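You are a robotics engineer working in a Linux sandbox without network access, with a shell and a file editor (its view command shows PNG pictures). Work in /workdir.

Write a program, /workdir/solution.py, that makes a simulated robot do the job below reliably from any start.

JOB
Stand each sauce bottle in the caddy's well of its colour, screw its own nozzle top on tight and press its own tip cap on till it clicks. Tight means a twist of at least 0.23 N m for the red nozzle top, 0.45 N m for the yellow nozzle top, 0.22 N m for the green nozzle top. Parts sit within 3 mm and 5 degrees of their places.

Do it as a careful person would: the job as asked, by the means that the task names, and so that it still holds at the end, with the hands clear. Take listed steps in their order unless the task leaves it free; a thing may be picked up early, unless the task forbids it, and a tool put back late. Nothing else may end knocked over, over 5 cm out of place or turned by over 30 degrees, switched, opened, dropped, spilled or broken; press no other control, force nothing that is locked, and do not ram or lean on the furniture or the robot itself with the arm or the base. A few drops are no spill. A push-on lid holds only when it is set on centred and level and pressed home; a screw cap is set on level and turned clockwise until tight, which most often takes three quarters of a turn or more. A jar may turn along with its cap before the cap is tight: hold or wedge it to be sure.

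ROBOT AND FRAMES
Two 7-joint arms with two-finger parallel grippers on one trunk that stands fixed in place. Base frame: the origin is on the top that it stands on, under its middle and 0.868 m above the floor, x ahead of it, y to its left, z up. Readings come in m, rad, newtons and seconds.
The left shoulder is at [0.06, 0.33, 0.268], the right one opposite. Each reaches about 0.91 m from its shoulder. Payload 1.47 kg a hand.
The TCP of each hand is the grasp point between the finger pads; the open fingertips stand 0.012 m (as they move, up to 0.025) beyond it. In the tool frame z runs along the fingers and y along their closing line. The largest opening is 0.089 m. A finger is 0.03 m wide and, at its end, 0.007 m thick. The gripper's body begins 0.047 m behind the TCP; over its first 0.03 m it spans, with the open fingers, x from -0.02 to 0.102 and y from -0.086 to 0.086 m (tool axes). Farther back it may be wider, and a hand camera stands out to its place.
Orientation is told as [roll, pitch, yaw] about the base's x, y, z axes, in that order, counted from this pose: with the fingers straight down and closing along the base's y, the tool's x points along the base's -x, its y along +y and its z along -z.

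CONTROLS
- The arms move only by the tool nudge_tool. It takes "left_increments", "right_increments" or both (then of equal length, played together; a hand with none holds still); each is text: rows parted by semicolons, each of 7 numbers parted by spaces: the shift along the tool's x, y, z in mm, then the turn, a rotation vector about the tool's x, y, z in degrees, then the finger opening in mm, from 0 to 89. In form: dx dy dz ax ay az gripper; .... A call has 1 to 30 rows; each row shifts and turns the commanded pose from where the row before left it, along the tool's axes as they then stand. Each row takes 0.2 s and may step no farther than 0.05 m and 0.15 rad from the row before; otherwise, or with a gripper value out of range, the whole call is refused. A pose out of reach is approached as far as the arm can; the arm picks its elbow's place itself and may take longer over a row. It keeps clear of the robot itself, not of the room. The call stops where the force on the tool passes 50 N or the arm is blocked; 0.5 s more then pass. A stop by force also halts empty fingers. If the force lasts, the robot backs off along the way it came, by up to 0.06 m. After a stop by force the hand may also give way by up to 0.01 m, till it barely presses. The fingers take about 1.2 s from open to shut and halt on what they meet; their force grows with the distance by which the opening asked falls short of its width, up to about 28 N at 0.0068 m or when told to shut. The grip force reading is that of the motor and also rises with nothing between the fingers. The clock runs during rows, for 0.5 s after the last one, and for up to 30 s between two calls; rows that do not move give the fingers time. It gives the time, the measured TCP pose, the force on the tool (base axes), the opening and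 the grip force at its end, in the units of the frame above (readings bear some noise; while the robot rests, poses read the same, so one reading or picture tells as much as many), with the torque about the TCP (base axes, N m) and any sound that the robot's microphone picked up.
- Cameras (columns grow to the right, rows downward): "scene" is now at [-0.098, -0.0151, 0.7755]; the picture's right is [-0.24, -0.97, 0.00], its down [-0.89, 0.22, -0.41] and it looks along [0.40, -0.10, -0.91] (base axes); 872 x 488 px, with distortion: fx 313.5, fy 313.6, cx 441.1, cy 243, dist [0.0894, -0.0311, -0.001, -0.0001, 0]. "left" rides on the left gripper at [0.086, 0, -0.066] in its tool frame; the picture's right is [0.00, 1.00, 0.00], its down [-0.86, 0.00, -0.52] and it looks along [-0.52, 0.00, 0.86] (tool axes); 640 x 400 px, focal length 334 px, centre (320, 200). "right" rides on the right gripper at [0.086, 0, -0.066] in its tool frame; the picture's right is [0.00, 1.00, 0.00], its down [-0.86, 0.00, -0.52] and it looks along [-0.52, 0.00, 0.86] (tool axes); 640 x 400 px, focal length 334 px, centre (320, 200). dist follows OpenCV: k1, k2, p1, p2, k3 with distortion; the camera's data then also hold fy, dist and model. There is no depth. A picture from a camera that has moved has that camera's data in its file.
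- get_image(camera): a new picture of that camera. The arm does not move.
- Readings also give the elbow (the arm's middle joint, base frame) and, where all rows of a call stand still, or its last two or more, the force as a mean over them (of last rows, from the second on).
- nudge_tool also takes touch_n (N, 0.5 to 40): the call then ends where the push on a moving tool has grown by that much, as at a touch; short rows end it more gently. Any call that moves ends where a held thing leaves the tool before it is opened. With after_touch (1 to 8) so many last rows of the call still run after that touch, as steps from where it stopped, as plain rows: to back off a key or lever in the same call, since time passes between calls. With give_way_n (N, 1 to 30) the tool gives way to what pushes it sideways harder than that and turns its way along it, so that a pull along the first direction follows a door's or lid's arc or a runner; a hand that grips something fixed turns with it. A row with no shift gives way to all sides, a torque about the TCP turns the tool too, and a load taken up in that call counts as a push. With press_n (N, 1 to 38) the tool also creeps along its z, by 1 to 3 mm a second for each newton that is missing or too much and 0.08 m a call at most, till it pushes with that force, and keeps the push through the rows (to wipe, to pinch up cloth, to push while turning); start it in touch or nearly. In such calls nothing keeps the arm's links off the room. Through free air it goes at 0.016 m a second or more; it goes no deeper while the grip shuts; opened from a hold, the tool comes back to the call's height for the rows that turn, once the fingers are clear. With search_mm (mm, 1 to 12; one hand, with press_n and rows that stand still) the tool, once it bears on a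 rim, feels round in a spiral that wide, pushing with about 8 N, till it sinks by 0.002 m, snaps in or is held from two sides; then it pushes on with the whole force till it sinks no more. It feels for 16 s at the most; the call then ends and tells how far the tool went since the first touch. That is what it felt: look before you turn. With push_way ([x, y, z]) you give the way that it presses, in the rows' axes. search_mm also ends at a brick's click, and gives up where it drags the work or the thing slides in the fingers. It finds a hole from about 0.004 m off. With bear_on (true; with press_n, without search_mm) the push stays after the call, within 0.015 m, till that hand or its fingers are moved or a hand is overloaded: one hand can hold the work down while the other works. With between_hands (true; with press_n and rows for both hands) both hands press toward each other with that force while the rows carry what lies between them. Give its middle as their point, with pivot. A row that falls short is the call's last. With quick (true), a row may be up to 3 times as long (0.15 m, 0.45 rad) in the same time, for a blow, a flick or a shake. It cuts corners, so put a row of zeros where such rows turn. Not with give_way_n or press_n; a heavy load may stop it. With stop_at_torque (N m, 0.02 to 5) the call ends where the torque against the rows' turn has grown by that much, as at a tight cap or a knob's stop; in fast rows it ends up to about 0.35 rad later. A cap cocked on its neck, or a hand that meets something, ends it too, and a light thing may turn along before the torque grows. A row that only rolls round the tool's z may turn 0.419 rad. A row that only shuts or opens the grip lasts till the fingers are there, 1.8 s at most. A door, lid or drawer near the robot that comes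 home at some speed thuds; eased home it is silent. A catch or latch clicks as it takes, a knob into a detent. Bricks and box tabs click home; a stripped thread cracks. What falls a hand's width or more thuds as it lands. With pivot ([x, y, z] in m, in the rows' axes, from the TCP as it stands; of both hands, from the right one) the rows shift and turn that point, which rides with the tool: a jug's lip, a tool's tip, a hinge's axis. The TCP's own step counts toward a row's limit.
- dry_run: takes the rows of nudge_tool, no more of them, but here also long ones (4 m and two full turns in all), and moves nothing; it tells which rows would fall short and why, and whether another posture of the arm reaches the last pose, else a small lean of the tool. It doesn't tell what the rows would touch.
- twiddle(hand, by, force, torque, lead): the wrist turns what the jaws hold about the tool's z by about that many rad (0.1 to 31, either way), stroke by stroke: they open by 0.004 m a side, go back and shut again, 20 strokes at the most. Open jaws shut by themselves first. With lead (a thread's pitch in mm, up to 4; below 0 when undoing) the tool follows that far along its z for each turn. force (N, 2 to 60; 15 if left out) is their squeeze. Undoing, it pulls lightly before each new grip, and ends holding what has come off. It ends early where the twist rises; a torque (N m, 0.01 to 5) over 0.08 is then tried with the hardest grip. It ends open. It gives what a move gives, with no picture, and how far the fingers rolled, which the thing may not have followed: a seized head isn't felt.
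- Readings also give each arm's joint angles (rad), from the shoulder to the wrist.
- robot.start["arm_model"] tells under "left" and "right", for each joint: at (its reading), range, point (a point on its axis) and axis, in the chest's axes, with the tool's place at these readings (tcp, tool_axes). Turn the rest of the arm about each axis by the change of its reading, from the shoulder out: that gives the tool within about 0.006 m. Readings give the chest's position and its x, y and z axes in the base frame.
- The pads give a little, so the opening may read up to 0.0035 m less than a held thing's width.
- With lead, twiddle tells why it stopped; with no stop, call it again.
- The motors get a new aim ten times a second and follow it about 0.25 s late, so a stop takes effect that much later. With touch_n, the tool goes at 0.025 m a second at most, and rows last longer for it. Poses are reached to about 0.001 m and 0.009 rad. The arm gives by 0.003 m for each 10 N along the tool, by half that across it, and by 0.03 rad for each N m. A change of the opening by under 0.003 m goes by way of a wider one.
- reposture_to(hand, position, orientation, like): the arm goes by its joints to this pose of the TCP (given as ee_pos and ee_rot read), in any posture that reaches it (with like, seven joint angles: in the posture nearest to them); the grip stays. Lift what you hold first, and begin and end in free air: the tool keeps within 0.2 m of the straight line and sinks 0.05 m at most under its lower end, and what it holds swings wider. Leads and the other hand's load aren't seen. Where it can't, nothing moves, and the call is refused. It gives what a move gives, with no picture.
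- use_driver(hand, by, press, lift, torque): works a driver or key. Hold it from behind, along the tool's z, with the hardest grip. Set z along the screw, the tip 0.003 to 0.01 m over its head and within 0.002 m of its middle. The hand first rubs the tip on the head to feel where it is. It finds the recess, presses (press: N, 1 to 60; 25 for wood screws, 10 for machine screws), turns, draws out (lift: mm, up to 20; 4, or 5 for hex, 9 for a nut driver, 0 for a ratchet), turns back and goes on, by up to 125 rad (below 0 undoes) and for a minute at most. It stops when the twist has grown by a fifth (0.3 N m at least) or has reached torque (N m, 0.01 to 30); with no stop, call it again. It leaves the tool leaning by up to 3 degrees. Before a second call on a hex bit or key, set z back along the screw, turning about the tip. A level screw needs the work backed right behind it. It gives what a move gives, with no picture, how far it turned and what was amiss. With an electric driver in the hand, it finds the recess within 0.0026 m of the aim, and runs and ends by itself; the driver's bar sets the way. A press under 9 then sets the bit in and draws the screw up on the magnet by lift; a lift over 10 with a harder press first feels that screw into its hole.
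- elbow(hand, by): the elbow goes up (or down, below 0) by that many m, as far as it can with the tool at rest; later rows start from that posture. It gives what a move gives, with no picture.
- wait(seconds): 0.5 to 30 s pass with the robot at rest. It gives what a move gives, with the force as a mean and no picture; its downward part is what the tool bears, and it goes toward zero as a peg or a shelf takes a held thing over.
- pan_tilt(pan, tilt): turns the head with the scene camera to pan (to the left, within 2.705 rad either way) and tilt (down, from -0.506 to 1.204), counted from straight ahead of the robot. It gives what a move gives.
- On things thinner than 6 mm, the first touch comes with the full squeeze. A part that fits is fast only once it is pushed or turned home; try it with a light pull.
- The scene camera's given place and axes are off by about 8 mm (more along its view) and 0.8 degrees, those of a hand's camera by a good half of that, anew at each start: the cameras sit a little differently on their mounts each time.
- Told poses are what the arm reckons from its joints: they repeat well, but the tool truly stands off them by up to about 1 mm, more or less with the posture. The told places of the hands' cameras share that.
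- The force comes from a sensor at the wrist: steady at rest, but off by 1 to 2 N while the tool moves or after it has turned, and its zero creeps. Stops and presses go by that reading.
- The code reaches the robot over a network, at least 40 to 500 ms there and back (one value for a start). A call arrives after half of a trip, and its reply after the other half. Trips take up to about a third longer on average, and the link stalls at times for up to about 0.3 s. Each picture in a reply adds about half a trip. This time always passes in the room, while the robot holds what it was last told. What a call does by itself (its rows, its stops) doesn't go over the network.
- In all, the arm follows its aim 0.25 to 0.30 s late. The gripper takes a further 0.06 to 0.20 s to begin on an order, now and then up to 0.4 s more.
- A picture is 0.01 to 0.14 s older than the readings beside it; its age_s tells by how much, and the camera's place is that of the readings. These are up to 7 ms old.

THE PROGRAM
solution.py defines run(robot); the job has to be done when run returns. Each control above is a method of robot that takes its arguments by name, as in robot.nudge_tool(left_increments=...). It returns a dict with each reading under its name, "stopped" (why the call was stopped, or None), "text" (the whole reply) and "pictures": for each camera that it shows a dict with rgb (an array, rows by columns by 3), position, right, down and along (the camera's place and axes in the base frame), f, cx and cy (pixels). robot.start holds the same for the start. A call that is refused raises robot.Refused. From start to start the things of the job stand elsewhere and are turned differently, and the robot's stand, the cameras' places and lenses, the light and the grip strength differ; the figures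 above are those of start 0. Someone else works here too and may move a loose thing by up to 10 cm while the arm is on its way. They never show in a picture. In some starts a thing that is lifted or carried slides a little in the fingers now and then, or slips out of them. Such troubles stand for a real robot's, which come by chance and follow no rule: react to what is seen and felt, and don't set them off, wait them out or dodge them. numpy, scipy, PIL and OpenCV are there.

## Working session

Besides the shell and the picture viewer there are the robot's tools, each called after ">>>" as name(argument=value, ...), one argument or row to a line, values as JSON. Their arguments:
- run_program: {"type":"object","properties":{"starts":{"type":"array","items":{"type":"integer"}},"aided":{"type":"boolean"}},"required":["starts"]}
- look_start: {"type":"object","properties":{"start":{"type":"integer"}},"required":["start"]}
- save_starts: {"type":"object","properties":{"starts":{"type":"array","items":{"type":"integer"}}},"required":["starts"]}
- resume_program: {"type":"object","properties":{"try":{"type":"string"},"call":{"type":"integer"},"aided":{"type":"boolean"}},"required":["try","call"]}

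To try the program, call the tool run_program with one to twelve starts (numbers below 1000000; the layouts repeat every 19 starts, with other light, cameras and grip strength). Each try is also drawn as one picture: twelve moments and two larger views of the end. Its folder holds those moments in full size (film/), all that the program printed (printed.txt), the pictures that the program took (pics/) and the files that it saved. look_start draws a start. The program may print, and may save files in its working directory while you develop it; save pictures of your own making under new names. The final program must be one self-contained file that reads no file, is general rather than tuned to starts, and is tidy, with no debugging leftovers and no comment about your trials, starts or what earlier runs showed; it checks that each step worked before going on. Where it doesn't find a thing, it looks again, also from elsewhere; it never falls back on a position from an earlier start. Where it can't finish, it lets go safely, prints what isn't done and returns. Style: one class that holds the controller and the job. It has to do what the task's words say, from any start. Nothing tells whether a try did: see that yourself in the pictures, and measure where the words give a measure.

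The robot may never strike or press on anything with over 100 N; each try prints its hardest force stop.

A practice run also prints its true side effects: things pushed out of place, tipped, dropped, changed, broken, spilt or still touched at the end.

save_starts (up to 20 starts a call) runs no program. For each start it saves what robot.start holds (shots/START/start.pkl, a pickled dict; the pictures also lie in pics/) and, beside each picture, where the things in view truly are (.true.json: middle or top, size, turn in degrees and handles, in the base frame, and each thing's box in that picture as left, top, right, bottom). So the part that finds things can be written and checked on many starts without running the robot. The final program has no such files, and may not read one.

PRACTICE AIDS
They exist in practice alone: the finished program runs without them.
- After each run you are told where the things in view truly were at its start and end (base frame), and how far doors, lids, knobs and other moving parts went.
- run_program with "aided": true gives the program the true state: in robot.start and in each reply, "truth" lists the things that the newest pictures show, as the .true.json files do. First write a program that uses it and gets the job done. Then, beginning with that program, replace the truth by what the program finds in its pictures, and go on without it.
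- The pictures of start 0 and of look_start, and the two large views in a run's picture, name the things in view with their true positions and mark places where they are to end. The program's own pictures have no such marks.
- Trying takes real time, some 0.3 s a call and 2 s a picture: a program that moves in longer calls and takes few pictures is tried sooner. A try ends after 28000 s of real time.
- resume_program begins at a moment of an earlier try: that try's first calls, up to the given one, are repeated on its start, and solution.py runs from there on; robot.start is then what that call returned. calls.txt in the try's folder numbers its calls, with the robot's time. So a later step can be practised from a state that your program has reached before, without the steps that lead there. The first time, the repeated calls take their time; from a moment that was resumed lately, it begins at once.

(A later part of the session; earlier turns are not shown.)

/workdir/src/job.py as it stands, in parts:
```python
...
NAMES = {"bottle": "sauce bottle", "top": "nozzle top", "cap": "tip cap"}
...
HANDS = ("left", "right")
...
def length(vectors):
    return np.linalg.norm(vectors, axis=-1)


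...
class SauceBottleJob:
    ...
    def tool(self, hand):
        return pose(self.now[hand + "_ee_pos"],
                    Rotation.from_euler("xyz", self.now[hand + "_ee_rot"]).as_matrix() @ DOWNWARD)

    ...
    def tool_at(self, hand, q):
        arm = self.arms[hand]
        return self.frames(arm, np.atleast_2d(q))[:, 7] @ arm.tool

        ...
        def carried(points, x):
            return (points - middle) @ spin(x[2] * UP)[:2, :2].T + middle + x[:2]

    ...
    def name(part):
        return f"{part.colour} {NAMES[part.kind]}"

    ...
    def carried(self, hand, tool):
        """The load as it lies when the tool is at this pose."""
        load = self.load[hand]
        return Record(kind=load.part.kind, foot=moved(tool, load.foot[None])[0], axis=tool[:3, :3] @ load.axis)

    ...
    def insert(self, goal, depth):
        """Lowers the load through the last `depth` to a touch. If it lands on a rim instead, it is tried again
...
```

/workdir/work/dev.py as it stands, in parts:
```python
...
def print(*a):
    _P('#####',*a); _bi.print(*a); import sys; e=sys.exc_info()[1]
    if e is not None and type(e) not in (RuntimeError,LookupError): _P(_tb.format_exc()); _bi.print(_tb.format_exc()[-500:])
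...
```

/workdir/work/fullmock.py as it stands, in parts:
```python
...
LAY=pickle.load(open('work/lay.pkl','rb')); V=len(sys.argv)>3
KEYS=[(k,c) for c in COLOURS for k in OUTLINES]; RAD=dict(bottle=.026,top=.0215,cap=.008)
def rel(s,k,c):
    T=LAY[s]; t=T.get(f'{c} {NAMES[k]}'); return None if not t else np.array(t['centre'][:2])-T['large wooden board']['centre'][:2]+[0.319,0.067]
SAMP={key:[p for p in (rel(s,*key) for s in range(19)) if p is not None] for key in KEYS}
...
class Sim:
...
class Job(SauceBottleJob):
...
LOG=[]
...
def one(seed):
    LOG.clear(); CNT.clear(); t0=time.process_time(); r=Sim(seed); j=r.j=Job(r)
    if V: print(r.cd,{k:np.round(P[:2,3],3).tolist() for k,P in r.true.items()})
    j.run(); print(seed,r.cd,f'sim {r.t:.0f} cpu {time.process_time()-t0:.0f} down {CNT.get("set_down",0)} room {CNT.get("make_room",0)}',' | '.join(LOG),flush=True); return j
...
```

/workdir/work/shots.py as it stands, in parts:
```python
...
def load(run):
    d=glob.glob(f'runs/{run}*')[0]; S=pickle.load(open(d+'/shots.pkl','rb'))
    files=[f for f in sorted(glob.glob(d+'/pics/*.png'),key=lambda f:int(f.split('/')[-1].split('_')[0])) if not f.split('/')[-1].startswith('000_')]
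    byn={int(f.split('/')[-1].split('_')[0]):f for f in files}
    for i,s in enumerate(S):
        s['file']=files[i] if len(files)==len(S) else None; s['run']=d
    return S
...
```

View /tmp/m126.png

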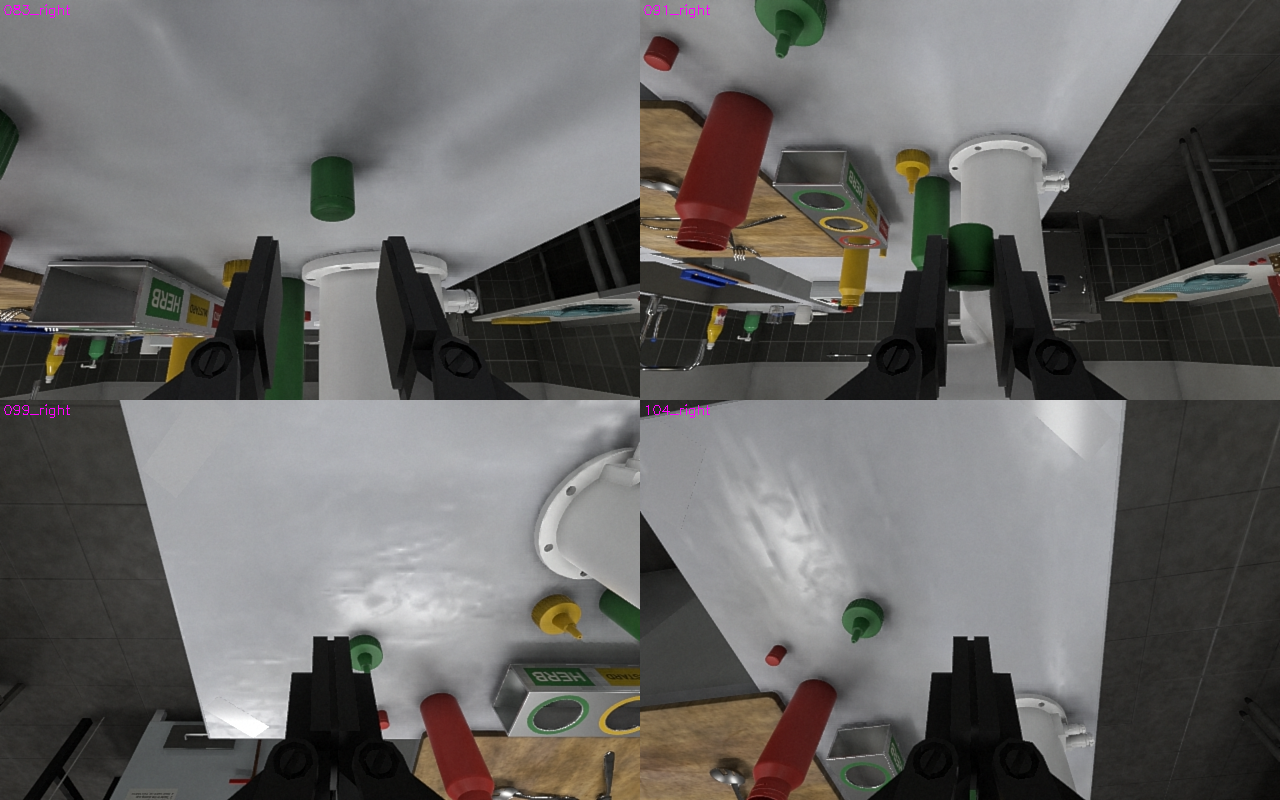

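```bash
cd /workdir; grep -H "Trouble" runs/03[013]_start*/printed.txt | cut -c1-150; echo; cat work/fm_lay.py; echo; sed -n 860,1030p src/job.py
```

```text
runs/031_start112/printed.txt:Trouble: the green tip cap slipped out.
runs/031_start112/printed.txt:Trouble: the yellow nozzle top slipped out.
runs/031_start114/printed.txt:Trouble: the yellow tip cap slipped out.
runs/031_start114/printed.txt:Trouble: the yellow tip cap was not found.
runs/031_start114/printed.txt:Trouble: the yellow tip cap was not found.
runs/031_start114/printed.txt:Trouble: the yellow tip cap was not found.
runs/031_start116/printed.txt:Trouble: no free way for the left arm.
runs/031_start116/printed.txt:Trouble: no free way for the left arm.
runs/031_start116/printed.txt:Trouble: stopped (left hand): the arm was blocked (arm near the robot's body); the commanded pose is now the measured on
runs/031_start123/printed.txt:Trouble: the yellow nozzle top slipped out.
runs/033_start125/printed.txt:Trouble: the red nozzle top did not go onto the neck.
runs/033_start126/printed.txt:Trouble: the green tip cap slipped out.
runs/033_start126/printed.txt:Trouble: the green tip cap was not found.
runs/033_start126/printed.txt:Trouble: the green tip cap was not found.
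runs/033_start126/printed.txt:Trouble: there is no room for the hand.
runs/033_start126/printed.txt:Trouble: the green tip cap was not found.
runs/033_start135/printed.txt:Trouble: the arm fell short of its aim.
runs/033_start135/printed.txt:Trouble: the arm fell short of its aim.
runs/033_start135/printed.txt:Trouble: the arm fell short of its aim.

import sys; sys.path.insert(0,'work')
a=sys.argv; lay=int(a[1]); lo,hi=int(a[2]),int(a[3]); sys.argv=a[:1]+a[2:]
import fullmock as F, numpy as np
def layout(seed):
    T=F.LAY[lay]; cd=np.array(T['large wooden board']['centre'][:2])-[0.319,0.067]
    return cd,{(k,c):np.r_[T[f'{c} {F.NAMES[k]}']['centre'][:2],0] for k,c in F.KEYS}
F.layout=layout
i0=F.Job.__init__
for seed in range(lo,hi):
    def init(s,r): i0(s,r); s.random=np.random.default_rng(seed)
    F.Job.__init__=init; F.one(seed)

        if self.main not in self.mounts:
            self.wells.update(self.rings(view))
        elif view.camera == self.main:
            wood = np.uint8(self.overhead(view, view.wood, 0.006) > 0.5)
            self.board |= cv2.morphologyEx(wood, cv2.MORPH_OPEN, np.ones((12, 12))) > 0
            if self.board.any():
                filled = cv2.morphologyEx(np.uint8(self.board), cv2.MORPH_CLOSE, np.ones((41, 41)))
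                self.board_distance = distance_transform_edt(1 - filled) * MAP_CELL
        too_small = "cap" if view.camera == "scene" else None
        return [part for part in self.parts.values()
                if part.stage == "loose" and part.kind != too_small and self.sight(view, part)]

    def creases(self, part, eye):
        """Points on the rims and flanks of a part that are seen from a place, and the way each edge runs."""
        shape = self.shapes[part.kind]
        rise = (eye - part.foot) @ part.axis
        front = eye - part.foot - rise * part.axis
        distance = length(front)
        frame = np.array([front / distance, np.cross(part.axis, front / distance), part.axis])
        edges = []  # rows of radius, angle and height, and their changes along the edge
        for radius, height in shape.rims:
            edges += [(radius, angle, height, 0, 1, 0) for angle in np.arange(-np.pi, np.pi, 0.001 / radius)]
        for low, high in zip(shape.outline, shape.outline[1:]):
            widening, climb = high - low
            for radius, height in np.linspace(low, high, int(length(high - low) / 0.001) + 2)[1:-1]:
                cosine = (radius + widening / (climb + 1e-9) * (rise - height)) / distance
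                if abs(cosine) < 1:
                    edges += [(radius, side * np.arccos(cosine), height, widening, 0, climb) for side in (-1, 1)]
        radius, angle, height, outward, around, upward = np.transpose(edges)
        cos, sin = np.cos(angle), np.sin(angle)
        points = np.c_[radius * cos, radius * sin, height]
        ways = np.c_[outward * cos - around * sin, outward * sin + around * cos, upward]
        sights = points + np.linspace(0.01, 0.4, 20)[:, None, None] * ((distance, 0, rise) - points)
        seen = self.surface_distance(shape, length(sights[..., :2]), sights[..., 2]).min(0) > -0.0003
        return part.foot + points[seen] @ frame, (ways / length(ways)[:, None])[seen] @ frame

    def contrast(self, view, points, ways):
        """From 0 to 1, how clearly the picture shows an edge through each point that runs the given way."""
        pixels, inside = self.project(view, points)
        along = self.project(view, points + 0.0005 * ways)[0] - pixels
        angles = 2 * bearing(along)
        cos, sin = (map_coordinates(part, [pixels[..., 1], pixels[..., 0]], order=1) for part in view.grain)
        return -(cos * np.cos(angles) + sin * np.sin(angles)) * inside

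    def gauge(self, hand, view):
        """Measures how the load lies between the fingers now: it may have slid or turned there."""
        load, tool = self.load[hand], self.tool(hand)
        pad = np.array([0, 0, 0.01])
        spread = np.array([0.005, 0.001, 0.006, 0.12])  # shifts along the tool's axes, turn about the closing line
        points, ways = self.creases(self.carried(hand, np.eye(4)), (self.eye(view)[:3, 3] - tool[:3, 3]) @ tool[:3, :3])
        inside = self.project(view, moved(tool, points))[1]
        points, ways = points[inside], ways[inside]
        if len(points) < 30:
            return 0.0

        def motions(slides):
            turns = spin(slides[:, 3:] * spread[3] * (0, 1, 0))
            return pose(slides[:, :3] * spread[:3] + pad - turns @ pad, turns)

        def costs(slides, count):
            poses, few = tool @ motions(slides.T), slice(None, None, 1 + len(points) // count)
            contrasts = self.contrast(view, moved(poses, points[few]), ways[few] @ poses[:, :3, :3].transpose(0, 2, 1))
            doubt = 0.05 * np.sqrt(length(slides[[0, 2]].T)) + 0.06 * np.sqrt(np.abs(slides[3]))
            return doubt - contrasts.mean(1)

        trials = self.random.normal(size=(9000, 4)).clip(-3, 3)
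        trials[:500] *= (0.1, 1, 0.1, 0.1)
        trials[:3000, 3] *= 0.02
        rough = np.hstack([costs(some.T, 70) for some in np.array_split(trials, 18)])
        best = differential_evolution(costs, [(-3.5, 3.5)] * 4, args=(250,), strategy="randtobest1bin", maxiter=70,
                                      tol=0, init=trials[np.argsort(rough)[:100]], recombination=0.95,
                                      polish=False, vectorized=True, updating="deferred", seed=0)
        motion = motions(best.x[None])[0]
        load.foot, load.axis = moved(motion, load.foot[None])[0] * (1, 0, 1), motion[:3, :3] @ load.axis
        return -best.fun

    # ---------------------------------------------------------------- finding the caddy

    def rings(self, view):
        """The centres of the wells' coloured rings that a view shows."""
        radii = np.hypot(*np.mgrid[-21:22, -21:22]) * MAP_CELL
        bands = [np.abs(radii - RING_RADIUS - apart) < MAP_CELL for apart in (0, -0.007, 0.007)]
        kernel = np.float32(sum(sign * band / band.sum() for sign, band in zip((1, -1, -1), bands)))
        found = {}
        for colour, mask in view.masks.items():
            match = cv2.filter2D(self.overhead(view, mask, CADDY_HEIGHT), -1, kernel)
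            if match.max() > 0.5:
                found[colour] = MAP_CORNER + MAP_CELL * np.array(np.unravel_index(match.argmax(), MAP_SIZE))
        return found

    def ring_offsets(self, view, pixels, centre, eye=None):
        """How far pixels lie from the nearer edge of a ring, in pixels."""
        points = self.on_level(view, pixels, CADDY_HEIGHT, eye)
        apart = np.abs(length(points[:, :2] - centre) - RING_RADIUS) - RING_HALF_WIDTH
        return apart * view.lens[0, 0] / length(points - view.told[:3, 3])

    def ring_pixels(self, view, colour, centre):
        pixels = view.edges[colour]
        return pixels[np.abs(length(self.on_level(view, pixels, CADDY_HEIGHT)[:, :2] - centre) - RING_RADIUS) < 0.007]

    def calibrate(self, views):
        """Finds the wells and the main camera's true mount together, from views from several sides."""
        sightings = [(view, colour, centre) for view in views for colour, centre in self.rings(view).items()]
        centres = [[centre for _, seen, centre in sightings if seen == colour] for colour in COLOURS]
        if min(map(len, centres)) < 2 or len(sightings) < 7:
            raise RuntimeError("the wells were not seen from enough sides")
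        wells = np.array([np.mean(some, 0) for some in centres])
        edges = [(view, self.ring_pixels(view, colour, centre), list(COLOURS).index(colour))
                 for view, colour, centre in sightings]

        def offsets(x):
            mount, corrected = pose(x[:3], spin(x[3:6])), wells + x[6:].reshape(3, 2)
            return np.hstack([self.ring_offsets(view, pixels, corrected[index], view.told @ mount)
                              for view, pixels, index in edges])

        x = adjust(offsets, [0.005] * 3 + [0.01] * 3 + [0.005] * 6, np.geomspace(12, 0.7, 25))
        if np.median(np.abs(offsets(x))) > 0.7:
            raise RuntimeError("the views of the wells disagree")
        self.mounts[self.main] = pose(x[:3], spin(x[3:6]))
        self.wells = dict(zip(COLOURS, wells + x[6:].reshape(3, 2)))

    def track_caddy(self, views):
        """Follows the caddy, with all that stands in it, if it has moved."""
        def carried(points, x):
            return (points - middle) @ spin(x[2] * UP)[:2, :2].T + middle + x[:2]

        def carry(x):
            self.wells = {colour: carried(centre, x) for colour, centre in self.wells.items()}
            for part in self.parts.values():
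                if part.stage in ("set", "home"):
                    part.foot = np.r_[carried(part.foot[:2], x), part.foot[2]]

        rings = max(map(self.rings, views), key=len)
        pairs = np.array([(self.wells[colour], centre) for colour, centre in rings.items()])
        if len(pairs) >= 2:
            middle, spans = pairs[:, 0].mean(0), pairs[-1] - pairs[0]
            if np.ptp(length(spans)) < 0.005 and length(pairs[:, 1] - pairs[:, 0]).max() > 0.004:
                carry(np.r_[pairs[:, 1].mean(0) - middle, wrapped(bearing(spans[1]) - bearing(spans[0]))])
        middle = np.mean(list(self.wells.values()), 0)
        edges = [(view, self.ring_pixels(view, colour, centre), centre)
                 for view in views for colour, centre in self.wells.items()]

        def offsets(x):
            return np.hstack([self.ring_offsets(view, pixels, carried(centre, x)) for view, pixels, centre in edges])

        x = adjust(offsets, (0.002, 0.002, 0.01), np.geomspace(4, 0.7, 8))
        if (np.abs(offsets(x)) < 1).sum() < 120:
            raise RuntimeError("the caddy is not where it was")
        carry(x)

    def stack(self, colour):
        """The parts that stand in a well, from the bottom up."""
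        return [part for part in self.parts.values() if part.colour == colour and part.stage in ("set", "home")]

    def place_for(self, part, height):
        """The point at this height over a part's well, or over what stands in it."""
        stack = self.stack(part.colour)
        return np.r_[stack[-1].foot[:2] if stack else self.wells[part.colour], height]

    def measure(self, colour, views):
        """Measures a well and what stands in it. The uppermost part may sit higher or lower than thought."""
        self.track_caddy(views)
        stack = self.stack(colour)
        if stack:
            motions = np.zeros((4, len(stack), 6))
            motions[:3, :, :3] = np.diag([0.003, 0.003, 0.001])[:, None]
            motions[3, -1, 2] = 0.004 * (len(stack) > 1)
            fitted = self.fit(stack, views, motions)
            if max(self.agreement(view, fitted) for view in views) < 0.35:
                raise RuntimeError(f"the {self.name(stack[-1])} is not seen in its place")
            for part, seen in zip(stack, fitted):
```

```bash
cd /workdir; cat > work/relays.py <<'E'
"""List the relays of each layout in the kinematic mock: who moves what from where to where."""
import sys; A=sys.argv[1:]; sys.argv=sys.argv[:1]
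sys.path.insert(0,'work')
import fullmock as F, numpy as np
from fullmock import *
rnd=F.layout
def lay(s):
    T=LAY[s]; cd=np.array(T['large wooden board']['centre'][:2])-[0.319,0.067]; out={}
    for k,c in KEYS:
        t=T.get(f'{c} {NAMES[k]}')
        if t: out[k,c]=np.r_[t['centre'][:2],0]
    for k,c in KEYS:
        if (k,c) not in out:
            g=np.random.default_rng(s)
            while True:
                p=np.r_[g.uniform(.08,.36),g.uniform(-.72,-.4),0]
                if length(p[:2]-[.06,-.33])>.12 and np.hypot(*np.maximum(np.abs(p[:2]-cd)-[.04,.135],0))>.06 and all(length(p-q)>.08 for q in out.values()): break
            out[k,c]=p
    return cd,out
if A[0]=='real': F.layout=lay
sz,rl=Job.seize,Job.release
def seize(j,hand,part,goal,firmly=True):
    j._from=part.foot.copy(); j._top=0; j._t=j.robot.t; j._path=[]; return sz(j,hand,part,goal,firmly)
def release(j,hand,stage):
    L=j.load[hand]; to=j.carried(hand,j.tool(hand)).foot
    if stage=='loose': LOG.append(f"\n    {hand[0]} {j.name(L.part)} lean {L.lean:.2f} {np.round(j._from[:2],2)}->{np.round(to[:2],2)} d {length(to-j._from):.2f} top {j._top:.2f}")
    P=np.array(j._path)
    off=(P[:,0]<-.02)|(P[:,1]<-.78)|((P[:,0]>.40)&(P[:,1]<j.robot.cd[1]-.2))
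    if off.any(): LOG.append(f"\n    OFF {j.name(L.part)} {stage} share {off.mean():.2f} {np.round(P[off][len(P[off])//2],2)}")
    return rl(j,hand,stage)
Job.seize,Job.release=seize,release
rp,rep=Sim.reposture_to,Sim.reply
def reposture_to(s,hand,like,**k):
    if s.j.load[hand]: s.j._path+=list(s.j.tool_at(hand,np.linspace(s.q[hand],like,8))[:,:3,3])
    return rp(s,hand,like,**k)
def reply(s,*a,**k):
    for h in HANDS:
        if s.j.load[h]: f=s.j.carried(h,s.T(h)).foot; s.j._top=max(s.j._top,f[2]); s.j._path.append(f)
    return rep(s,*a,**k)
Sim.reposture_to,Sim.reply=reposture_to,reply
for seed in range(int(A[1]),int(A[2])): one(seed)
E
(timeout 560 python work/relays.py real 0 10 > /tmp/r0.log 2>&1 &  timeout 560 python work/relays.py real 10 19 > /tmp/r1.log 2>&1; wait); cat /tmp/r0.log /tmp/r1.log
```

```text
0 [ 0.235 -0.18 ] sim 690 cpu 44 down 2 room 0 
    r yellow nozzle top lean -0.60 [ 0.11 -0.46]->[ 0.13 -0.58] d 0.13 top 0.18 | 
    r yellow tip cap lean -0.60 [0.21 0.28]->[ 0.21 -0.66] d 0.93 top 0.22 | 
    OFF yellow tip cap loose share 0.10 [ 0.4  -0.52  0.23] | All done.
1 [ 0.286 -0.33 ] sim 653 cpu 33 down 2 room 0 
    r green nozzle top lean -0.60 [ 0.17 -0.39]->[ 0.13 -0.58] d 0.19 top 0.18 | 
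    r yellow nozzle top lean -0.60 [ 0.08 -0.5 ]->[ 0.06 -0.65] d 0.16 top 0.18 | All done.
2 [ 0.285 -0.33 ] sim 738 cpu 64 down 4 room 1 
    r green tip cap lean -0.30 [ 0.05 -0.57]->[ 0.06 -0.6 ] d 0.02 top 0.18 | 
    r yellow nozzle top lean 0.50 [ 0.18 -0.4 ]->[ 0.13 -0.66] d 0.25 top 0.19 | 
    r yellow tip cap lean 0.50 [ 0.18 -0.27]->[ 0.06 -0.73] d 0.48 top 0.22 | 
    r yellow sauce bottle lean 0.00 [ 0.3  -0.12]->[ 0.3  -0.72] d 0.60 top 0.19 | 
    OFF yellow sauce bottle loose share 0.05 [ 0.42 -0.54  0.3 ] | All done.
3 [ 0.286 -0.18 ] sim 748 cpu 58 down 5 room 0 
    r green nozzle top lean -0.45 [ 0.26 -0.46]->[ 0.29 -0.48] d 0.03 top 0.19 | 
    r green tip cap lean -0.20 [ 0.35 -0.35]->[ 0.32 -0.58] d 0.23 top 0.19 | 
    r yellow nozzle top lean -0.60 [ 0.22 -0.38]->[ 0.21 -0.55] d 0.17 top 0.18 | 
    r yellow tip cap lean -0.00 [ 0.1  -0.09]->[0.32 0.18] d 0.35 top 0.24 | 
    r red tip cap lean 0.50 [ 0.18 -0.44]->[ 0.12 -0.6 ] d 0.16 top 0.19 | All done.
4 [ 0.286 -0.18 ] sim 680 cpu 40 down 2 room 0 
    r green nozzle top lean 0.50 [ 0.18 -0.34]->[ 0.12 -0.6 ] d 0.27 top 0.19 | 
    r yellow nozzle top lean 0.50 [ 0.19 -0.46]->[ 0.3  -0.63] d 0.20 top 0.22 | All done.
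5 [ 0.286 -0.23 ] sim 722 cpu 48 down 3 room 0 
    r green tip cap lean -0.45 [ 0.26 -0.45]->[ 0.29 -0.49] d 0.05 top 0.19 | 
    r yellow tip cap lean 0.35 [ 0.2  -0.26]->[ 0.32 -0.58] d 0.34 top 0.18 | 
    r red tip cap lean 0.65 [ 0.17 -0.31]->[ 0.1 -0.6] d 0.29 top 0.19 | All done.
6 [ 0.285 -0.23 ] sim 689 cpu 40 down 2 room 0 
    r red nozzle top lean -0.30 [ 0.15 -0.09]->[ 0.15 -0.58] d 0.49 top 0.18 | 
    r red tip cap lean 0.50 [ 0.17 -0.48]->[ 0.06 -0.63] d 0.18 top 0.20 | All done.
7 [ 0.285 -0.33 ] sim 644 cpu 38 down 1 room 0 
    r red tip cap lean 0.50 [ 0.18 -0.42]->[ 0.07 -0.6 ] d 0.20 top 0.19 | All done.
8 [ 0.285 -0.28 ] sim 735 cpu 46 down 4 room 0 
    r green nozzle top lean 0.65 [ 0.18 -0.33]->[ 0.17 -0.58] d 0.25 top 0.19 | 
    r green tip cap lean 0.65 [ 0.19 -0.44]->[ 0.06 -0.6 ] d 0.20 top 0.19 | 
    r yellow tip cap lean -0.45 [ 0.19 -0.13]->[0.2  0.08] d 0.21 top 0.19 | 
    r red nozzle top lean -0.30 [0.09 0.06]->[0.26 0.15] d 0.19 top 0.19 | All done.
9 [ 0.286 -0.23 ] sim 715 cpu 67 down 3 room 1 
    r green tip cap lean -0.45 [ 0.18 -0.37]->[ 0.21 -0.55] d 0.18 top 0.19 | 
    r green sauce bottle lean -0.60 [ 0.16 -0.15]->[ 0.12 -0.6 ] d 0.44 top 0.18 | 
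    r yellow nozzle top lean -0.60 [ 0.14 -0.24]->[0.24 0.03] d 0.29 top 0.22 | All done.
10 [ 0.285 -0.23 ] sim 652 cpu 41 down 1 room 0 
    r green tip cap lean -0.20 [ 0.21 -0.34]->[ 0.25 -0.63] d 0.29 top 0.22 | All done.
11 [ 0.286 -0.23 ] sim 659 cpu 47 down 1 room 0 
    r red tip cap lean -0.45 [ 0.19 -0.52]->[ 0.21 -0.55] d 0.03 top 0.19 | All done.
12 [ 0.286 -0.23 ] sim 723 cpu 40 down 3 room 0 
    r green nozzle top lean -0.60 [ 0.21 -0.46]->[ 0.21 -0.55] d 0.09 top 0.18 | 
    r green tip cap lean -0.60 [ 0.1  -0.51]->[ 0.06 -0.6 ] d 0.09 top 0.18 | 
    r yellow nozzle top lean -0.60 [ 0.17 -0.34]->[ 0.3 -0.6] d 0.29 top 0.21 | All done.
13 [ 0.286 -0.18 ] sim 694 cpu 43 down 2 room 0 
    r green nozzle top lean -0.60 [ 0.11 -0.43]->[ 0.18 -0.57] d 0.15 top 0.18 | 
    r green tip cap lean -0.45 [ 0.22 -0.44]->[ 0.25 -0.64] d 0.20 top 0.19 | All done.
14 [ 0.285 -0.23 ] sim 696 cpu 49 down 2 room 0 
    r green nozzle top lean 0.65 [ 0.12 -0.48]->[ 0.21 -0.64] d 0.19 top 0.18 | 
    r red tip cap lean 0.65 [ 0.16 -0.26]->[0.3 0.1] d 0.38 top 0.33 | All done.
15 [ 0.235 -0.18 ] sim 738 cpu 52 down 3 room 0 
    r yellow tip cap lean 0.00 [ 0.17 -0.07]->[ 0.12 -0.6 ] d 0.52 top 0.23 | 
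    r red nozzle top lean -0.45 [ 0.11 -0.12]->[ 0.06 -0.67] d 0.55 top 0.19 | 
    r red tip cap lean 0.65 [ 0.12 -0.24]->[ 0.15 -0.72] d 0.48 top 0.26 | All done.
16 [ 0.286 -0.23 ] sim 702 cpu 38 down 2 room 0 
    r green nozzle top lean -0.60 [ 0.09 -0.44]->[ 0.06 -0.6 ] d 0.16 top 0.18 | 
    r yellow nozzle top lean -0.45 [ 0.14 -0.53]->[ 0.16 -0.58] d 0.06 top 0.19 | All done.
17 [ 0.286 -0.23 ] sim 687 cpu 37 down 2 room 0 
    r green nozzle top lean -0.45 [ 0.22 -0.43]->[ 0.21 -0.61] d 0.18 top 0.19 | 
    r green tip cap lean -0.60 [ 0.18 -0.51]->[ 0.1 -0.6] d 0.11 top 0.18 | All done.
18 [ 0.286 -0.33 ] sim 678 cpu 59 down 2 room 1 
    r yellow nozzle top lean 0.50 [ 0.17 -0.41]->[ 0.11 -0.59] d 0.20 top 0.19 | 
    r yellow sauce bottle lean 0.00 [ 0.32 -0.09]->[ 0.2  -0.68] d 0.61 top 0.19 | All done.
```

```bash
cd /workdir; ls runs | tr '\n' ' ' | cut -c1-2500; echo; grep -H -A3 "!!!!! DROP\|slipped out" runs/02[3-9]_start*/out.txt runs/032*/out.txt 2>/dev/null | cut -c1-260 | head -120
```

```text
002_start0 003_start0 004_start5 005_start5 006_start5 007_start5 008_start5 009_start5 010_start5 011_start5 012_start5 013_start5 014_start5 015_start5 016_start9 017_start6 018_start0 018_start9 019_start20 019_start21 019_start22 019_start23 019_start24 019_start26 019_start27 019_start29 019_start31 019_start34 020_start29 021_start31 022_start29 023_start31 024_start11 024_start13 024_start14 024_start16 024_start17 024_start20 024_start22 024_start24 024_start27 024_start29 024_start31 024_start34 025_start5 026_start0 026_start18 026_start20 026_start21 026_start22 026_start23 026_start24 026_start31 026_start6 026_start9 027_start21 027_start38 027_start39 027_start41 027_start42 027_start44 027_start45 027_start46 027_start48 027_start50 027_start53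 027_start56 028_start38 028_start41 028_start42 028_start48 028_start56 028_start57 028_start58 028_start59 028_start60 028_start61 028_start62 028_start63 029_start48 029_start56 029_start62 029_start76 029_start77 029_start78 029_start79 029_start83 029_start84 029_start85 029_start87 029_start88 030_start100 030_start101 030_start102 030_start103 030_start104 030_start105 030_start106 030_start107 030_start108 030_start109 030_start110 030_start111 031_start112 031_start113 031_start114 031_start115 031_start116 031_start117 031_start118 031_start119 031_start120 031_start121 031_start122 031_start123 032_start112 032_start114 032_start116 032_start123 033_start124 033_start125 033_start126 033_start127 033_start128 033_start129 033_start130 033_start131 033_start132 033_start133 033_start134 033_start135 

runs/024_start11/out.txt:##### Trouble: the green sauce bottle slipped out.
runs/024_start11/out.txt-== stand_bottle green sauce bottle (call 60, cpu 33)
runs/024_start11/out.txt-== take green sauce bottle (call 60, cpu 33)
runs/024_start11/out.txt-== look_at  (call 60, cpu 33)
--
runs/024_start13/out.txt:##### Trouble: the red nozzle top slipped out.
runs/024_start13/out.txt-== set_top red nozzle top (call 412, cpu 95)
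runs/024_start13/out.txt-== take red nozzle top (call 412, cpu 95)
runs/024_start13/out.txt-== look_at  (call 412, cpu 95)
--
runs/026_start18/out.txt:!!!!! DROP yellow nozzle top [ 0.1818 -0.4103  0.2158] [0.0095 0.0074 0.    ]
runs/026_start18/out.txt-  49 [89.0|168] r 6r [-25.3, 38.4, -14.0, 0.0, 0.0, 0.0] g0  -> [0.2199, -0.3809, 0.2153] [-0.004, 0.502, -0.267] F[0.0, -0.2, -0.3] T[0.02, 0.01, 0.0] w0.0 q[0.65, -0.88, -0.77, 2.58, -0.34, 1.76, -2.62]  heard: thud INHAND [-82, 48, 
runs/026_start18/out.txt:##### Trouble: the yellow nozzle top slipped out.
runs/026_start18/out.txt-== relay yellow nozzle top (call 49, cpu 20)
runs/026_start18/out.txt-== look_at  (call 49, cpu 20)
runs/026_start18/out.txt-  50 [92.3|173] r repost dq=0.006 -> [0.2594, -0.3352, 0.25] [0.002, -0.005, -2.278] F[-1.0, -0.5, -0.8] T[0.07, -0.16, 0.01] w0.0 q[0.1, -1.04, -0.09, 2.73, -0.08, 1.45, -0.79] 
--
runs/026_start18/out.txt:!!!!! DROP green nozzle top [ 0.2587 -0.6685  0.211 ] [0.0025 0.0249 0.    ]
runs/026_start18/out.txt-  96 [178.6|334] r 6r [-58.0, 81.4, -0.5, 0.0, 0.0, 0.0] g0  -> [0.2682, -0.5686, 0.2115] [-0.001, 0.007, 0.524] F[-0.2, 0.4, -0.3] T[-0.06, -0.04, 0.0] w0.0 q[-1.03, -0.52, 0.16, 2.57, 0.08, 1.09, 1.69]  heard: thud INHAND [42, 51, 19
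runs/026_start18/out.txt:##### Trouble: the green nozzle top slipped out.
runs/026_start18/out.txt-== set_top green nozzle top (call 96, cpu 32)
runs/026_start18/out.txt-== take green nozzle top (call 96, cpu 32)
runs/026_start18/out.txt-== look_at  (call 96, cpu 32)
--
runs/026_start18/out.txt:!!!!! DROP red nozzle top [0.2599 0.0837 0.2111] [ 0. -0.  0.]
runs/026_start18/out.txt-  450 [847.5|1498] r 6r [0.0, 0.0, 0.0, 0.0, 0.0, 0.0] g0  -> [0.2599, 0.0837, 0.211] [0.0, 0.0, -2.094] F[0.1, -0.4, -0.3] T[0.06, 0.02, -0.01] w0.0 q[1.05, -0.02, 0.07, 2.11, 0.0, 1.05, 0.07]  heard: thud INHAND [-4, -95, 186] tilt 0
runs/026_start18/out.txt:##### Trouble: the red nozzle top slipped out.
runs/026_start18/out.txt-== set_top red nozzle top (call 450, cpu 109)
runs/026_start18/out.txt-== take red nozzle top (call 450, cpu 109)
runs/026_start18/out.txt-== look_at  (call 450, cpu 109)
--
runs/026_start18/out.txt:!!!!! DROP red tip cap [ 0.3226 -0.654   0.2128] [-0.  0.  0.]
runs/026_start18/out.txt-  551 [1066.5|1839] r 6r [0.0, 0.0, 0.0, 0.0, 0.0, 0.0] g0  -> [0.3226, -0.654, 0.2124] [0.004, 0.007, 1.309] F[-0.3, 0.4, -0.2] T[-0.05, -0.05, -0.01] w0.0 q[-0.86, -0.16, -0.02, 2.26, -0.01, 1.04, 0.95]  heard: thud INHAND [-1, -1, 2
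runs/026_start18/out.txt:##### Trouble: the red tip cap slipped out.
runs/026_start18/out.txt-== press_cap red tip cap (call 551, cpu 124)
runs/026_start18/out.txt-== take red tip cap (call 551, cpu 124)
runs/026_start18/out.txt-== look_at  (call 551, cpu 124)
--
runs/026_start20/out.txt:!!!!! DROP green nozzle top [ 0.1719 -0.3997  0.2159] [ 0. -0.  0.]
runs/026_start20/out.txt-  47 [73.5|155] r 6r [0.0, 0.0, 0.0, 0.0, 0.0, 0.0] g0  -> [0.172, -0.3998, 0.2158] [-0.003, -0.452, 2.096] F[0.0, -0.2, -0.2] T[0.03, 0.01, 0.0] w0.0 q[-0.77, -0.85, -0.01, 2.73, 0.11, 1.7, 0.26]  heard: thud INHAND [73, 1, 177] tilt 
runs/026_start20/out.txt:##### Trouble: the green nozzle top slipped out.
runs/026_start20/out.txt-== relay green nozzle top (call 47, cpu 20)
runs/026_start20/out.txt-== look_at  (call 47, cpu 20)
runs/026_start20/out.txt-  48 [75.7|159] r repost dq=0.004 -> [0.2298, -0.3829, 0.2495] [0.002, -0.002, -2.857] F[0.1, -0.3, -0.2] T[0.05, 0.01, -0.01] w0.0 q[0.2, -1.21, -0.3, 2.75, -0.28, 1.58, -0.2] 
--
runs/026_start20/out.txt:!!!!! DROP yellow tip cap [ 0.34   -0.1355  0.213 ] [-0.0032 -0.0116  0.    ]
runs/026_start20/out.txt-  393 [700.3|1475] r 6r [-13.1, 46.2, -0.1, 0.0, 0.0, 0.0] g0  -> [0.3264, -0.1813, 0.2127] [-0.003, -0.002, -3.14] F[0.0, 0.3, -0.3] T[-0.04, -0.01, 0.0] w0.0 q[0.5, -0.56, 0.01, 2.6, 0.01, 1.1, 0.5]  heard: thud INHAND [69, -227, 205
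runs/026_start20/out.txt:##### Trouble: the yellow tip cap slipped out.
runs/026_start20/out.txt-== press_cap yellow tip cap (call 393, cpu 103)
runs/026_start20/out.txt-== take yellow tip cap (call 393, cpu 103)
runs/026_start20/out.txt-== look_at  (call 393, cpu 103)
--
runs/026_start21/out.txt:!!!!! DROP green tip cap [ 0.0491 -0.5753  0.2163] [0. 0. 0.]
runs/026_start21/out.txt-  43 [68.7|141] r 6r [0.0, 0.0, 0.0, 0.0, 0.0, 0.0] g0  -> [0.0491, -0.5752, 0.2161] [0.004, -0.305, 1.569] F[0.1, -0.2, -0.2] T[0.03, 0.03, 0.01] w0.0 q[-1.57, -0.51, -0.03, 2.52, -0.02, 1.44, -0.01]  heard: thud, thud, thud INHAND [2
runs/026_start21/out.txt:##### Trouble: the green tip cap slipped out.
runs/026_start21/out.txt-== relay green tip cap (call 43, cpu 21)
runs/026_start21/out.txt-== look_at  (call 43, cpu 21)
runs/026_start21/out.txt-  44 [71.0|145] r repost dq=0.004 -> [0.1082, -0.5822, 0.2501] [-0.002, 0.001, 3.019] F[0.1, -0.6, 0.1] T[0.09, 0.03, 0.0] w0.0 q[-1.32, -0.78, -0.05, 2.62, -0.04, 1.31, -1.22] 
--
runs/026_start21/out.txt:##### Trouble: the green sauce bottle slipped out.
runs/026_start21/out.txt-== stand_bottle green sauce bottle (call 397, cpu 69)
runs/026_start21/out.txt-== take green sauce bottle (call 397, cpu 69)
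runs/026_start21/out.txt-== look_at  (call 397, cpu 69)
--
runs/026_start21/out.txt:!!!!! DROP yellow sauce bottle [ 0.3035 -0.1196  0.2932] [-0.0022 -0.0249  0.    ]
runs/026_start21/out.txt-  520 [800.0|1347] r 6r [-57.6, 81.8, 0.2, 0.0, 0.0, 0.0] g0  -> [0.2937, -0.2191, 0.2935] [0.0, 0.0, -2.618] F[-0.1, 0.1, -0.5] T[-0.01, 0.0, 0.0] w0.0 q[0.59, -0.78, -0.1, 2.49, -0.07, 1.43, 0.0]  heard: thud INHAND [133, -147, 267] 
runs/026_start21/out.txt:##### Trouble: the yellow sauce bottle slipped out.
runs/026_start21/out.txt-== stand_bottle yellow sauce bottle (call 520, cpu 112)
runs/026_start21/out.txt-== take yellow sauce bottle (call 520, cpu 112)
runs/026_start21/out.txt-== look_at  (call 520, cpu 112)
--
runs/026_start21/out.txt:!!!!! DROP red nozzle top [ 0.1865 -0.0946  0.2109] [ 0. -0.  0.]
runs/026_start21/out.txt-  741 [1168.8|1944] r 6r [0.0, 0.0, 0.0, 0.0, 0.0, 0.0] g0  -> [0.1865, -0.0946, 0.2108] [-0.002, 0.0, -2.098] F[0.1, 0.2, -0.2] T[-0.03, 0.0, 0.0] w0.0 q[1.04, -0.72, 0.04, 2.7, 0.03, 1.16, 0.01]  heard: thud INHAND [1, 1, 186] tilt 0
runs/026_start21/out.txt:##### Trouble: the red nozzle top slipped out.
runs/026_start21/out.txt-== set_top red nozzle top (call 741, cpu 151)
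runs/026_start21/out.txt-== take red nozzle top (call 741, cpu 151)
runs/026_start21/out.txt-== look_at  (call 741, cpu 151)
--
runs/026_start21/out.txt:!!!!! DROP red tip cap [ 0.2751 -0.6268  0.2128] [0.0007 0.025  0.    ]
runs/026_start21/out.txt-  838 [1360.7|2274] r 6r [-52.4, 85.2, 0.1, 0.0, 0.0, 0.0] g0  -> [0.2778, -0.5275, 0.2129] [0.0, -0.002, 0.522] F[0.0, -0.2, -0.1] T[0.04, 0.0, 0.01] w0.0 q[-0.8, -0.61, 0.06, 2.63, 0.04, 1.12, 1.85]  heard: thud INHAND [23, -48, 205]
runs/026_start21/out.txt:##### Trouble: the red tip cap slipped out.
runs/026_start21/out.txt-== press_cap red tip cap (call 838, cpu 167)
runs/026_start21/out.txt-== take red tip cap (call 838, cpu 167)
runs/026_start21/out.txt-== look_at  (call 838, cpu 167)
--
runs/026_start21/out.txt:##### Trouble: the red tip cap slipped out.
runs/026_start21/out.txt-== clear_hands  (call 886, cpu 177)
runs/026_start21/out.txt-  887 [1430.6|2371] r 1r [0.0, 0.0, 0.0, 0.0, 0.0, 0.0] g20  -> [0.283, -0.5867, 0.2] [-0.002, -0.049, 2.942] F[-1.0, 0.2, 0.5] T[-0.04, -0.17, -0.02] w0.02 q[-1.02, -0.38, 0.17, 2.49, 0.04, 1.07, -0.69] 
runs/026_start21/out.txt-  888 [1431.7|2371] r 2r [-0.5, -0.0, -9.8, 0.0, 0.0, 0.0] g20  -> [0.2827, -0.5865, 0.2098] [0.0, -0.049, 2.942] F[-0.9, 0.1, 0.2] T[-0.04, -0.15, -0.01] w0.02 q[-1.02, -0.4, 0.16, 2.47, 0.04, 1.1, -0.69] 
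--
runs/026_start22/out.txt:!!!!! DROP green tip cap [ 0.3529 -0.3492  0.2126] [-0.  0.  0.]
runs/026_start22/out.txt-  58 [100.9|207] r 6r [0.0, 0.0, 0.0, 0.0, 0.0, 0.0] g0  -> [0.3529, -0.3492, 0.2123] [0.0, -0.004, 3.135] F[0.0, -0.2, 0.2] T[0.02, 0.0, 0.01] w0.0 q[-0.06, -0.61, -0.01, 2.63, -0.0, 1.12, -0.05]  heard: thud INHAND [-4, 171, 204] til
runs/026_start22/out.txt:##### Trouble: the green tip cap slipped out.
runs/026_start22/out.txt-== relay green tip cap (call 58, cpu 28)
runs/026_start22/out.txt-== look_at  (call 58, cpu 28)
runs/026_start22/out.txt-  59 [103.8|210] r repost dq=0.033 -> [0.3422, -0.4085, 0.2499] [-0.003, 0.002, 1.387] F[0.6, -0.3, -0.9] T[0.06, 0.08, 0.01] w0.0 q[-0.16, -0.64, -0.09, 2.54, -0.06, 1.24, 1.54] 
--
runs/026_start22/out.txt:!!!!! DROP yellow nozzle top [ 0.2241 -0.3862  0.2156] [0. 0. 0.]
runs/026_start22/out.txt-  107 [179.4|348] r 6r [0.0, 0.0, 0.0, 0.0, 0.0, 0.0] g0  -> [0.2242, -0.3862, 0.2153] [-0.003, -0.6, 2.88] F[-0.1, -0.3, -0.2] T[0.04, 0.0, -0.03] w0.0 q[-0.29, -0.48, -0.01, 2.53, -0.02, 1.69, -0.03]  heard: thud INHAND [123, -54, 15
runs/026_start22/out.txt:##### Trouble: the yellow nozzle top slipped out.
runs/026_start22/out.txt-== relay yellow nozzle top (call 107, cpu 38)
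runs/026_start22/out.txt-== look_at  (call 107, cpu 38)
runs/026_start22/out.txt-  108 [181.5|351] r repost dq=0.004 -> [0.2212, -0.4465, 0.2502] [-0.002, -0.004, 1.529] F[0.5, -0.4, -0.6] T[0.07, 0.08, 0.0] w0.0 q[-0.71, -1.04, 0.06, 2.73, 0.05, 1.45, 0.92] 
--
runs/026_start22/out.txt:!!!!! DROP yellow tip cap [ 0.098  -0.0877  0.2153] [ 0.0108 -0.0053  0.    ]
runs/026_start22/out.txt-  149 [249.2|479] r 6r [15.1, 45.4, 3.2, 0.0, 0.0, 0.0] g0  -> [0.1412, -0.1092, 0.2147] [0.0, 0.203, -2.356] F[0.1, 0.1, 0.1] T[-0.02, 0.02, 0.0] w0.0 q[2.44, -1.53, -0.69, 2.8, -0.91, 1.76, 1.39]  heard: thud INHAND [-49, -29, 198] t
runs/026_start22/out.txt:##### Trouble: the yellow tip cap slipped out.
runs/026_start22/out.txt-== relay yellow tip cap (call 149, cpu 50)
runs/026_start22/out.txt-== look_at  (call 149, cpu 50)
runs/026_start22/out.txt-  150 [251.7|483] r repost dq=0.051 -> [0.1909, -0.1426, 0.2504] [0.0, 0.004, 2.55] F[-0.3, 0.1, 0.3] T[-0.02, -0.05, 0.0] w0.0 q[1.23, -0.93, -0.2, 2.68, -0.16, 1.39, 1.74] 
--
runs/026_start23/out.txt:!!!!! DROP green nozzle top [ 0.1949 -0.331   0.2153] [0.0098 0.0069 0.    ]
runs/026_start23/out.txt-  48 [74.5|158] r 6r [-42.1, 4.0, -22.8, 0.0, 0.0, 0.0] g0  -> [0.2351, -0.3029, 0.215] [-0.003, 0.498, 0.527] F[-0.1, -0.1, 0.0] T[0.01, -0.02, 0.0] w0.0 q[-0.39, -0.74, 0.59, 2.6, 0.13, 1.63, 2.58]  heard: thud INHAND [-44, -107, 193
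runs/026_start23/out.txt:##### Trouble: the green nozzle top slipped out.
runs/026_start23/out.txt-== relay green nozzle top (call 48, cpu 19)
runs/026_start23/out.txt-== look_at  (call 48, cpu 19)
runs/026_start23/out.txt-  49 [77.3|162] r repost dq=0.005 -> [0.2532, -0.3601, 0.25] [0.001, 0.0, 1.864] F[0.0, -0.4, -0.7] T[0.07, 0.01, -0.01] w0.0 q[-0.34, -1.06, 0.12, 2.74, 0.11, 1.47, 0.99] 
--
runs/026_start23/out.txt:!!!!! DROP red nozzle top [0.2537 0.0777 0.2116] [ 0. -0.  0.]
runs/026_start23/out.txt-  407 [682.1|1401] r 6r [0.0, 0.0, 0.0, 0.0, 0.0, 0.0] g0  -> [0.2537, 0.0777, 0.2112] [-0.003, 0.004, -2.089] F[0.1, -0.2, -0.1] T[0.02, 0.01, 0.0] w0.0 q[1.06, -0.04, 0.07, 2.14, 0.01, 1.04, 0.07]  heard: thud INHAND [-26, 2, 196] ti
```

```bash
cd /workdir; cat work/dev.py; cat work/build.sh; python - <<'E'
import re
L=open('runs/033_start135/calls.txt').read().split('\n')
print(len(L))
E
```

```text
# ================= DEV HARNESS (not part of the final program) =================
import pickle as _pk, time as _tm, traceback as _tb, builtins as _bi
LIMIT=2600
_F=open('out.txt','w'); _SH=[]; _N=[0]; _TR={}; _T0=_tm.time()
np.set_printoptions(precision=4,suppress=True,linewidth=250)
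def _P(*a): _bi.print(*a,file=_F,flush=True)
def print(*a):
    _P('#####',*a); _bi.print(*a); import sys; e=sys.exc_info()[1]
    if e is not None and type(e) not in (RuntimeError,LookupError): _P(_tb.format_exc()); _bi.print(_tb.format_exc()[-500:])
def _truth(o):
    tr=o.get('truth') or []
    if isinstance(tr,dict): tr=tr.get('things',[])
    return {t['name']:t for t in tr}
class _Limit(BaseException): pass
class _Rob:
    def __init__(s,r): s.r=r; s.start=r.start; s.Refused=r.Refused; s.job=None
    def __getattr__(s,n):
        def f(**k):
            _N[0]+=1
            if s.job and s.job.now.get('t',0)>LIMIT: raise _Limit('dev time limit')
            try: o=getattr(s.r,n)(**k)
            except s.r.Refused as e: _P(f'  {_N[0]} {n} REFUSED {e} {k}'); raise
            if n=='get_image':
                tr=_truth(o); _TR.update(tr); c=k['camera']; p=dict(o['pictures'][c]); p.pop('rgb'); j=s.job
                _SH.append(dict(n=_N[0],camera=c,pic=p,truth=tr,now={a:b for a,b in j.now.items() if a not in('pictures','arm_model','truth','text')},stack=[x.name for x in _tb.extract_stack() if x.filename==__file__ and x.name not in('w','f')][3:],
                    load={h:l and (l.part.kind,l.part.colour,l.foot.copy(),l.axis.copy()) for h,l in j.load.items()},mounts=dict(j.mounts),wells=dict(j.wells),parts={a:dict(vars(b),view=None) for a,b in j.parts.items()}))
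                _P(f'  {_N[0]} pic {c}')
            elif n=='dry_run':
                if 'fall short' in o['text']: _P(f'  {_N[0]} dry_run',o['text'][:250])
            elif n!='wait' or s.job._feel:
                h=k.get('hand') or (n=='wait' and s.job.main) or ('left' if 'left_increments' in k else 'right'); rows=k.get(h+'_increments','')
                R=np.array([r.split() for r in rows.split(';')],float) if rows else None
                what=f'{len(R)}r {np.round(R[:,:6].sum(0),1).tolist()} g{R[-1,6]:.0f} '+' '.join(f'{a}={b}' for a,b in k.items() if 'incr' not in a) if rows else n[:6]+(f" dq={np.abs(np.array(k['like'])-o[h+'_joint angles']).max():.3f}" if 'like' in k else '')
                ex=[l for l in o['text'].split('\n') if not l.startswith(('t:','left_','right_','chest','head','left joints','right joints','stopped','truth'))]
                _TR.update(_truth(o)); l=s.job.load[h]; t=l and _truth(o).get(s.job.name(l.part))
                if t:
                    T=pose(o[h+'_ee_pos'],Rotation.from_euler('xyz',o[h+'_ee_rot']).as_matrix()@DOWNWARD); ex.append(f"INHAND {np.round(1000*(np.array(t['centre'])-T[:3,3])@T[:3,:3]).astype(int).tolist()} tilt {t['tilt']}")
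                _P(f"  {_N[0]} [{o['t']:.1f}|{_tm.time()-_T0:.0f}] {h[0]} {what} -> {o[h+'_ee_pos']} {o[h+'_ee_rot']} F{o[h+'_force']} T{o[h+'_ft_torque']} w{o[h+'_width']} q{np.round(o[h+'_joint angles'],2).tolist()}",('STOP '+o['stopped'][:130]) if o['stopped'] else '',*ex)
            return o
        return f
def _err(j,p):
    t=_TR.get(j.name(p))
    if p.foot is None or not t: return f'{j.name(p)}: {p.foot}'
    return f"{j.name(p)}: err {np.round(1000*(p.foot+p.axis*j.shapes[p.kind].height/2-t['centre']),1)} true {t['centre']} tilt {t['tilt']}"
def _wrap(name,after=None):
    g=getattr(SauceBottleJob,name)
    def w(j,*a,**k):
        lab=' '.join(j.name(x) if isinstance(x,Record) and hasattr(x,'kind') else x for x in a if isinstance(x,str) or hasattr(x,'kind'))
        if after is None: _P(f'== {name} {lab} (call {_N[0]}, cpu {_tm.process_time():.0f})')
        r=g(j,*a,**k)
        if after: after(j,r,*a)
        return r
    setattr(SauceBottleJob,name,w)
for _n in 'survey make_room relay take pick set_down stand_bottle set_top tighten hold_bottle press_cap line_up insert clear_hands look_at'.split():
    if hasattr(SauceBottleJob,_n): _wrap(_n)
_wrap('notice',lambda j,r,v:_P('     seen',v.camera,'; '.join(f"{p.colour[0]}{p.kind[0]} {p.score:.2f} e{1000*p.error:.1f} "+(f"tilt{np.degrees(np.arccos(p.axis[2].clip(-1,1))):.0f}/{_TR.get(j.name(p),{}).get('tilt')} az{np.degrees(bearing(p.axis)):.0f} " if p.lost_at is not None else '')+(str(np.round(1000*(p.foot+p.axis*j.shapes[p.kind].height/2-_TR[j.name(p)]['centre'])).astype(int)) if j.name(p) in _TR else str(p.foot)) for p in r)))
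_wrap('calibrate',lambda j,r,v:_P('     mount',j.mounts[j.main][:3,3],Rotation.from_matrix(j.mounts[j.main][:3,:3]).as_rotvec(),j.wells,_TR.get('bottle caddy',{}).get('centre')))
_wrap('measure',lambda j,r,c,v:_P('     measure well',j.wells[c],_TR.get('bottle caddy',{}).get('centre'),[_err(j,p) for p in j.stack(c)],[round(j.agreement(x,j.stack(c)),2) for x in v if j.stack(c)]))
def _g(j,r,h,v):
    l=j.load[h]; T=j.tool(h); p=Record(kind=l.part.kind,colour=l.part.colour,foot=moved(T,l.foot[None])[0],axis=T[:3,:3]@l.axis)
    _P('     gauge',np.round(1000*l.foot,2),f'pitch {np.degrees(np.arctan2(l.axis[0],-l.axis[2])):.1f} agree {j.agreement(v,[p]):.2f} score {r:.2f}',_err(j,p))
_wrap('gauge',_g)
SauceBottleJob._feel=False
_cs=SauceBottleJob.feel
def _cs2(j,h):
    j._feel=True
    try: r=_cs(j,h)
    finally: j._feel=False
    l=j.load[h]; st=j.stack(l.part.colour); a=_TR.get(j.name(l.part)); b=st and _TR.get(j.name(st[-1]))
    _P('     contact side',r,'true',a and a['centre'],b and b['centre']); return r
SauceBottleJob.feel=_cs2
def run(robot):
    r=_Rob(robot); _TR.update(_truth(robot.start)); j=r.job=SauceBottleJob(r)
    try: j.run()
    except (Exception,_Limit): _P(_tb.format_exc()); _bi.print(_tb.format_exc()[-600:])
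    finally: _pk.dump(_SH,open('shots.pkl','wb')); _P('cpu',_tm.process_time(),'rss',__import__('resource').getrusage(0).ru_maxrss//1000)
#!/bin/bash
cd /workdir && cat src/job.py work/dev.py > solution.py && python3 -m py_compile solution.py && echo built
693
```

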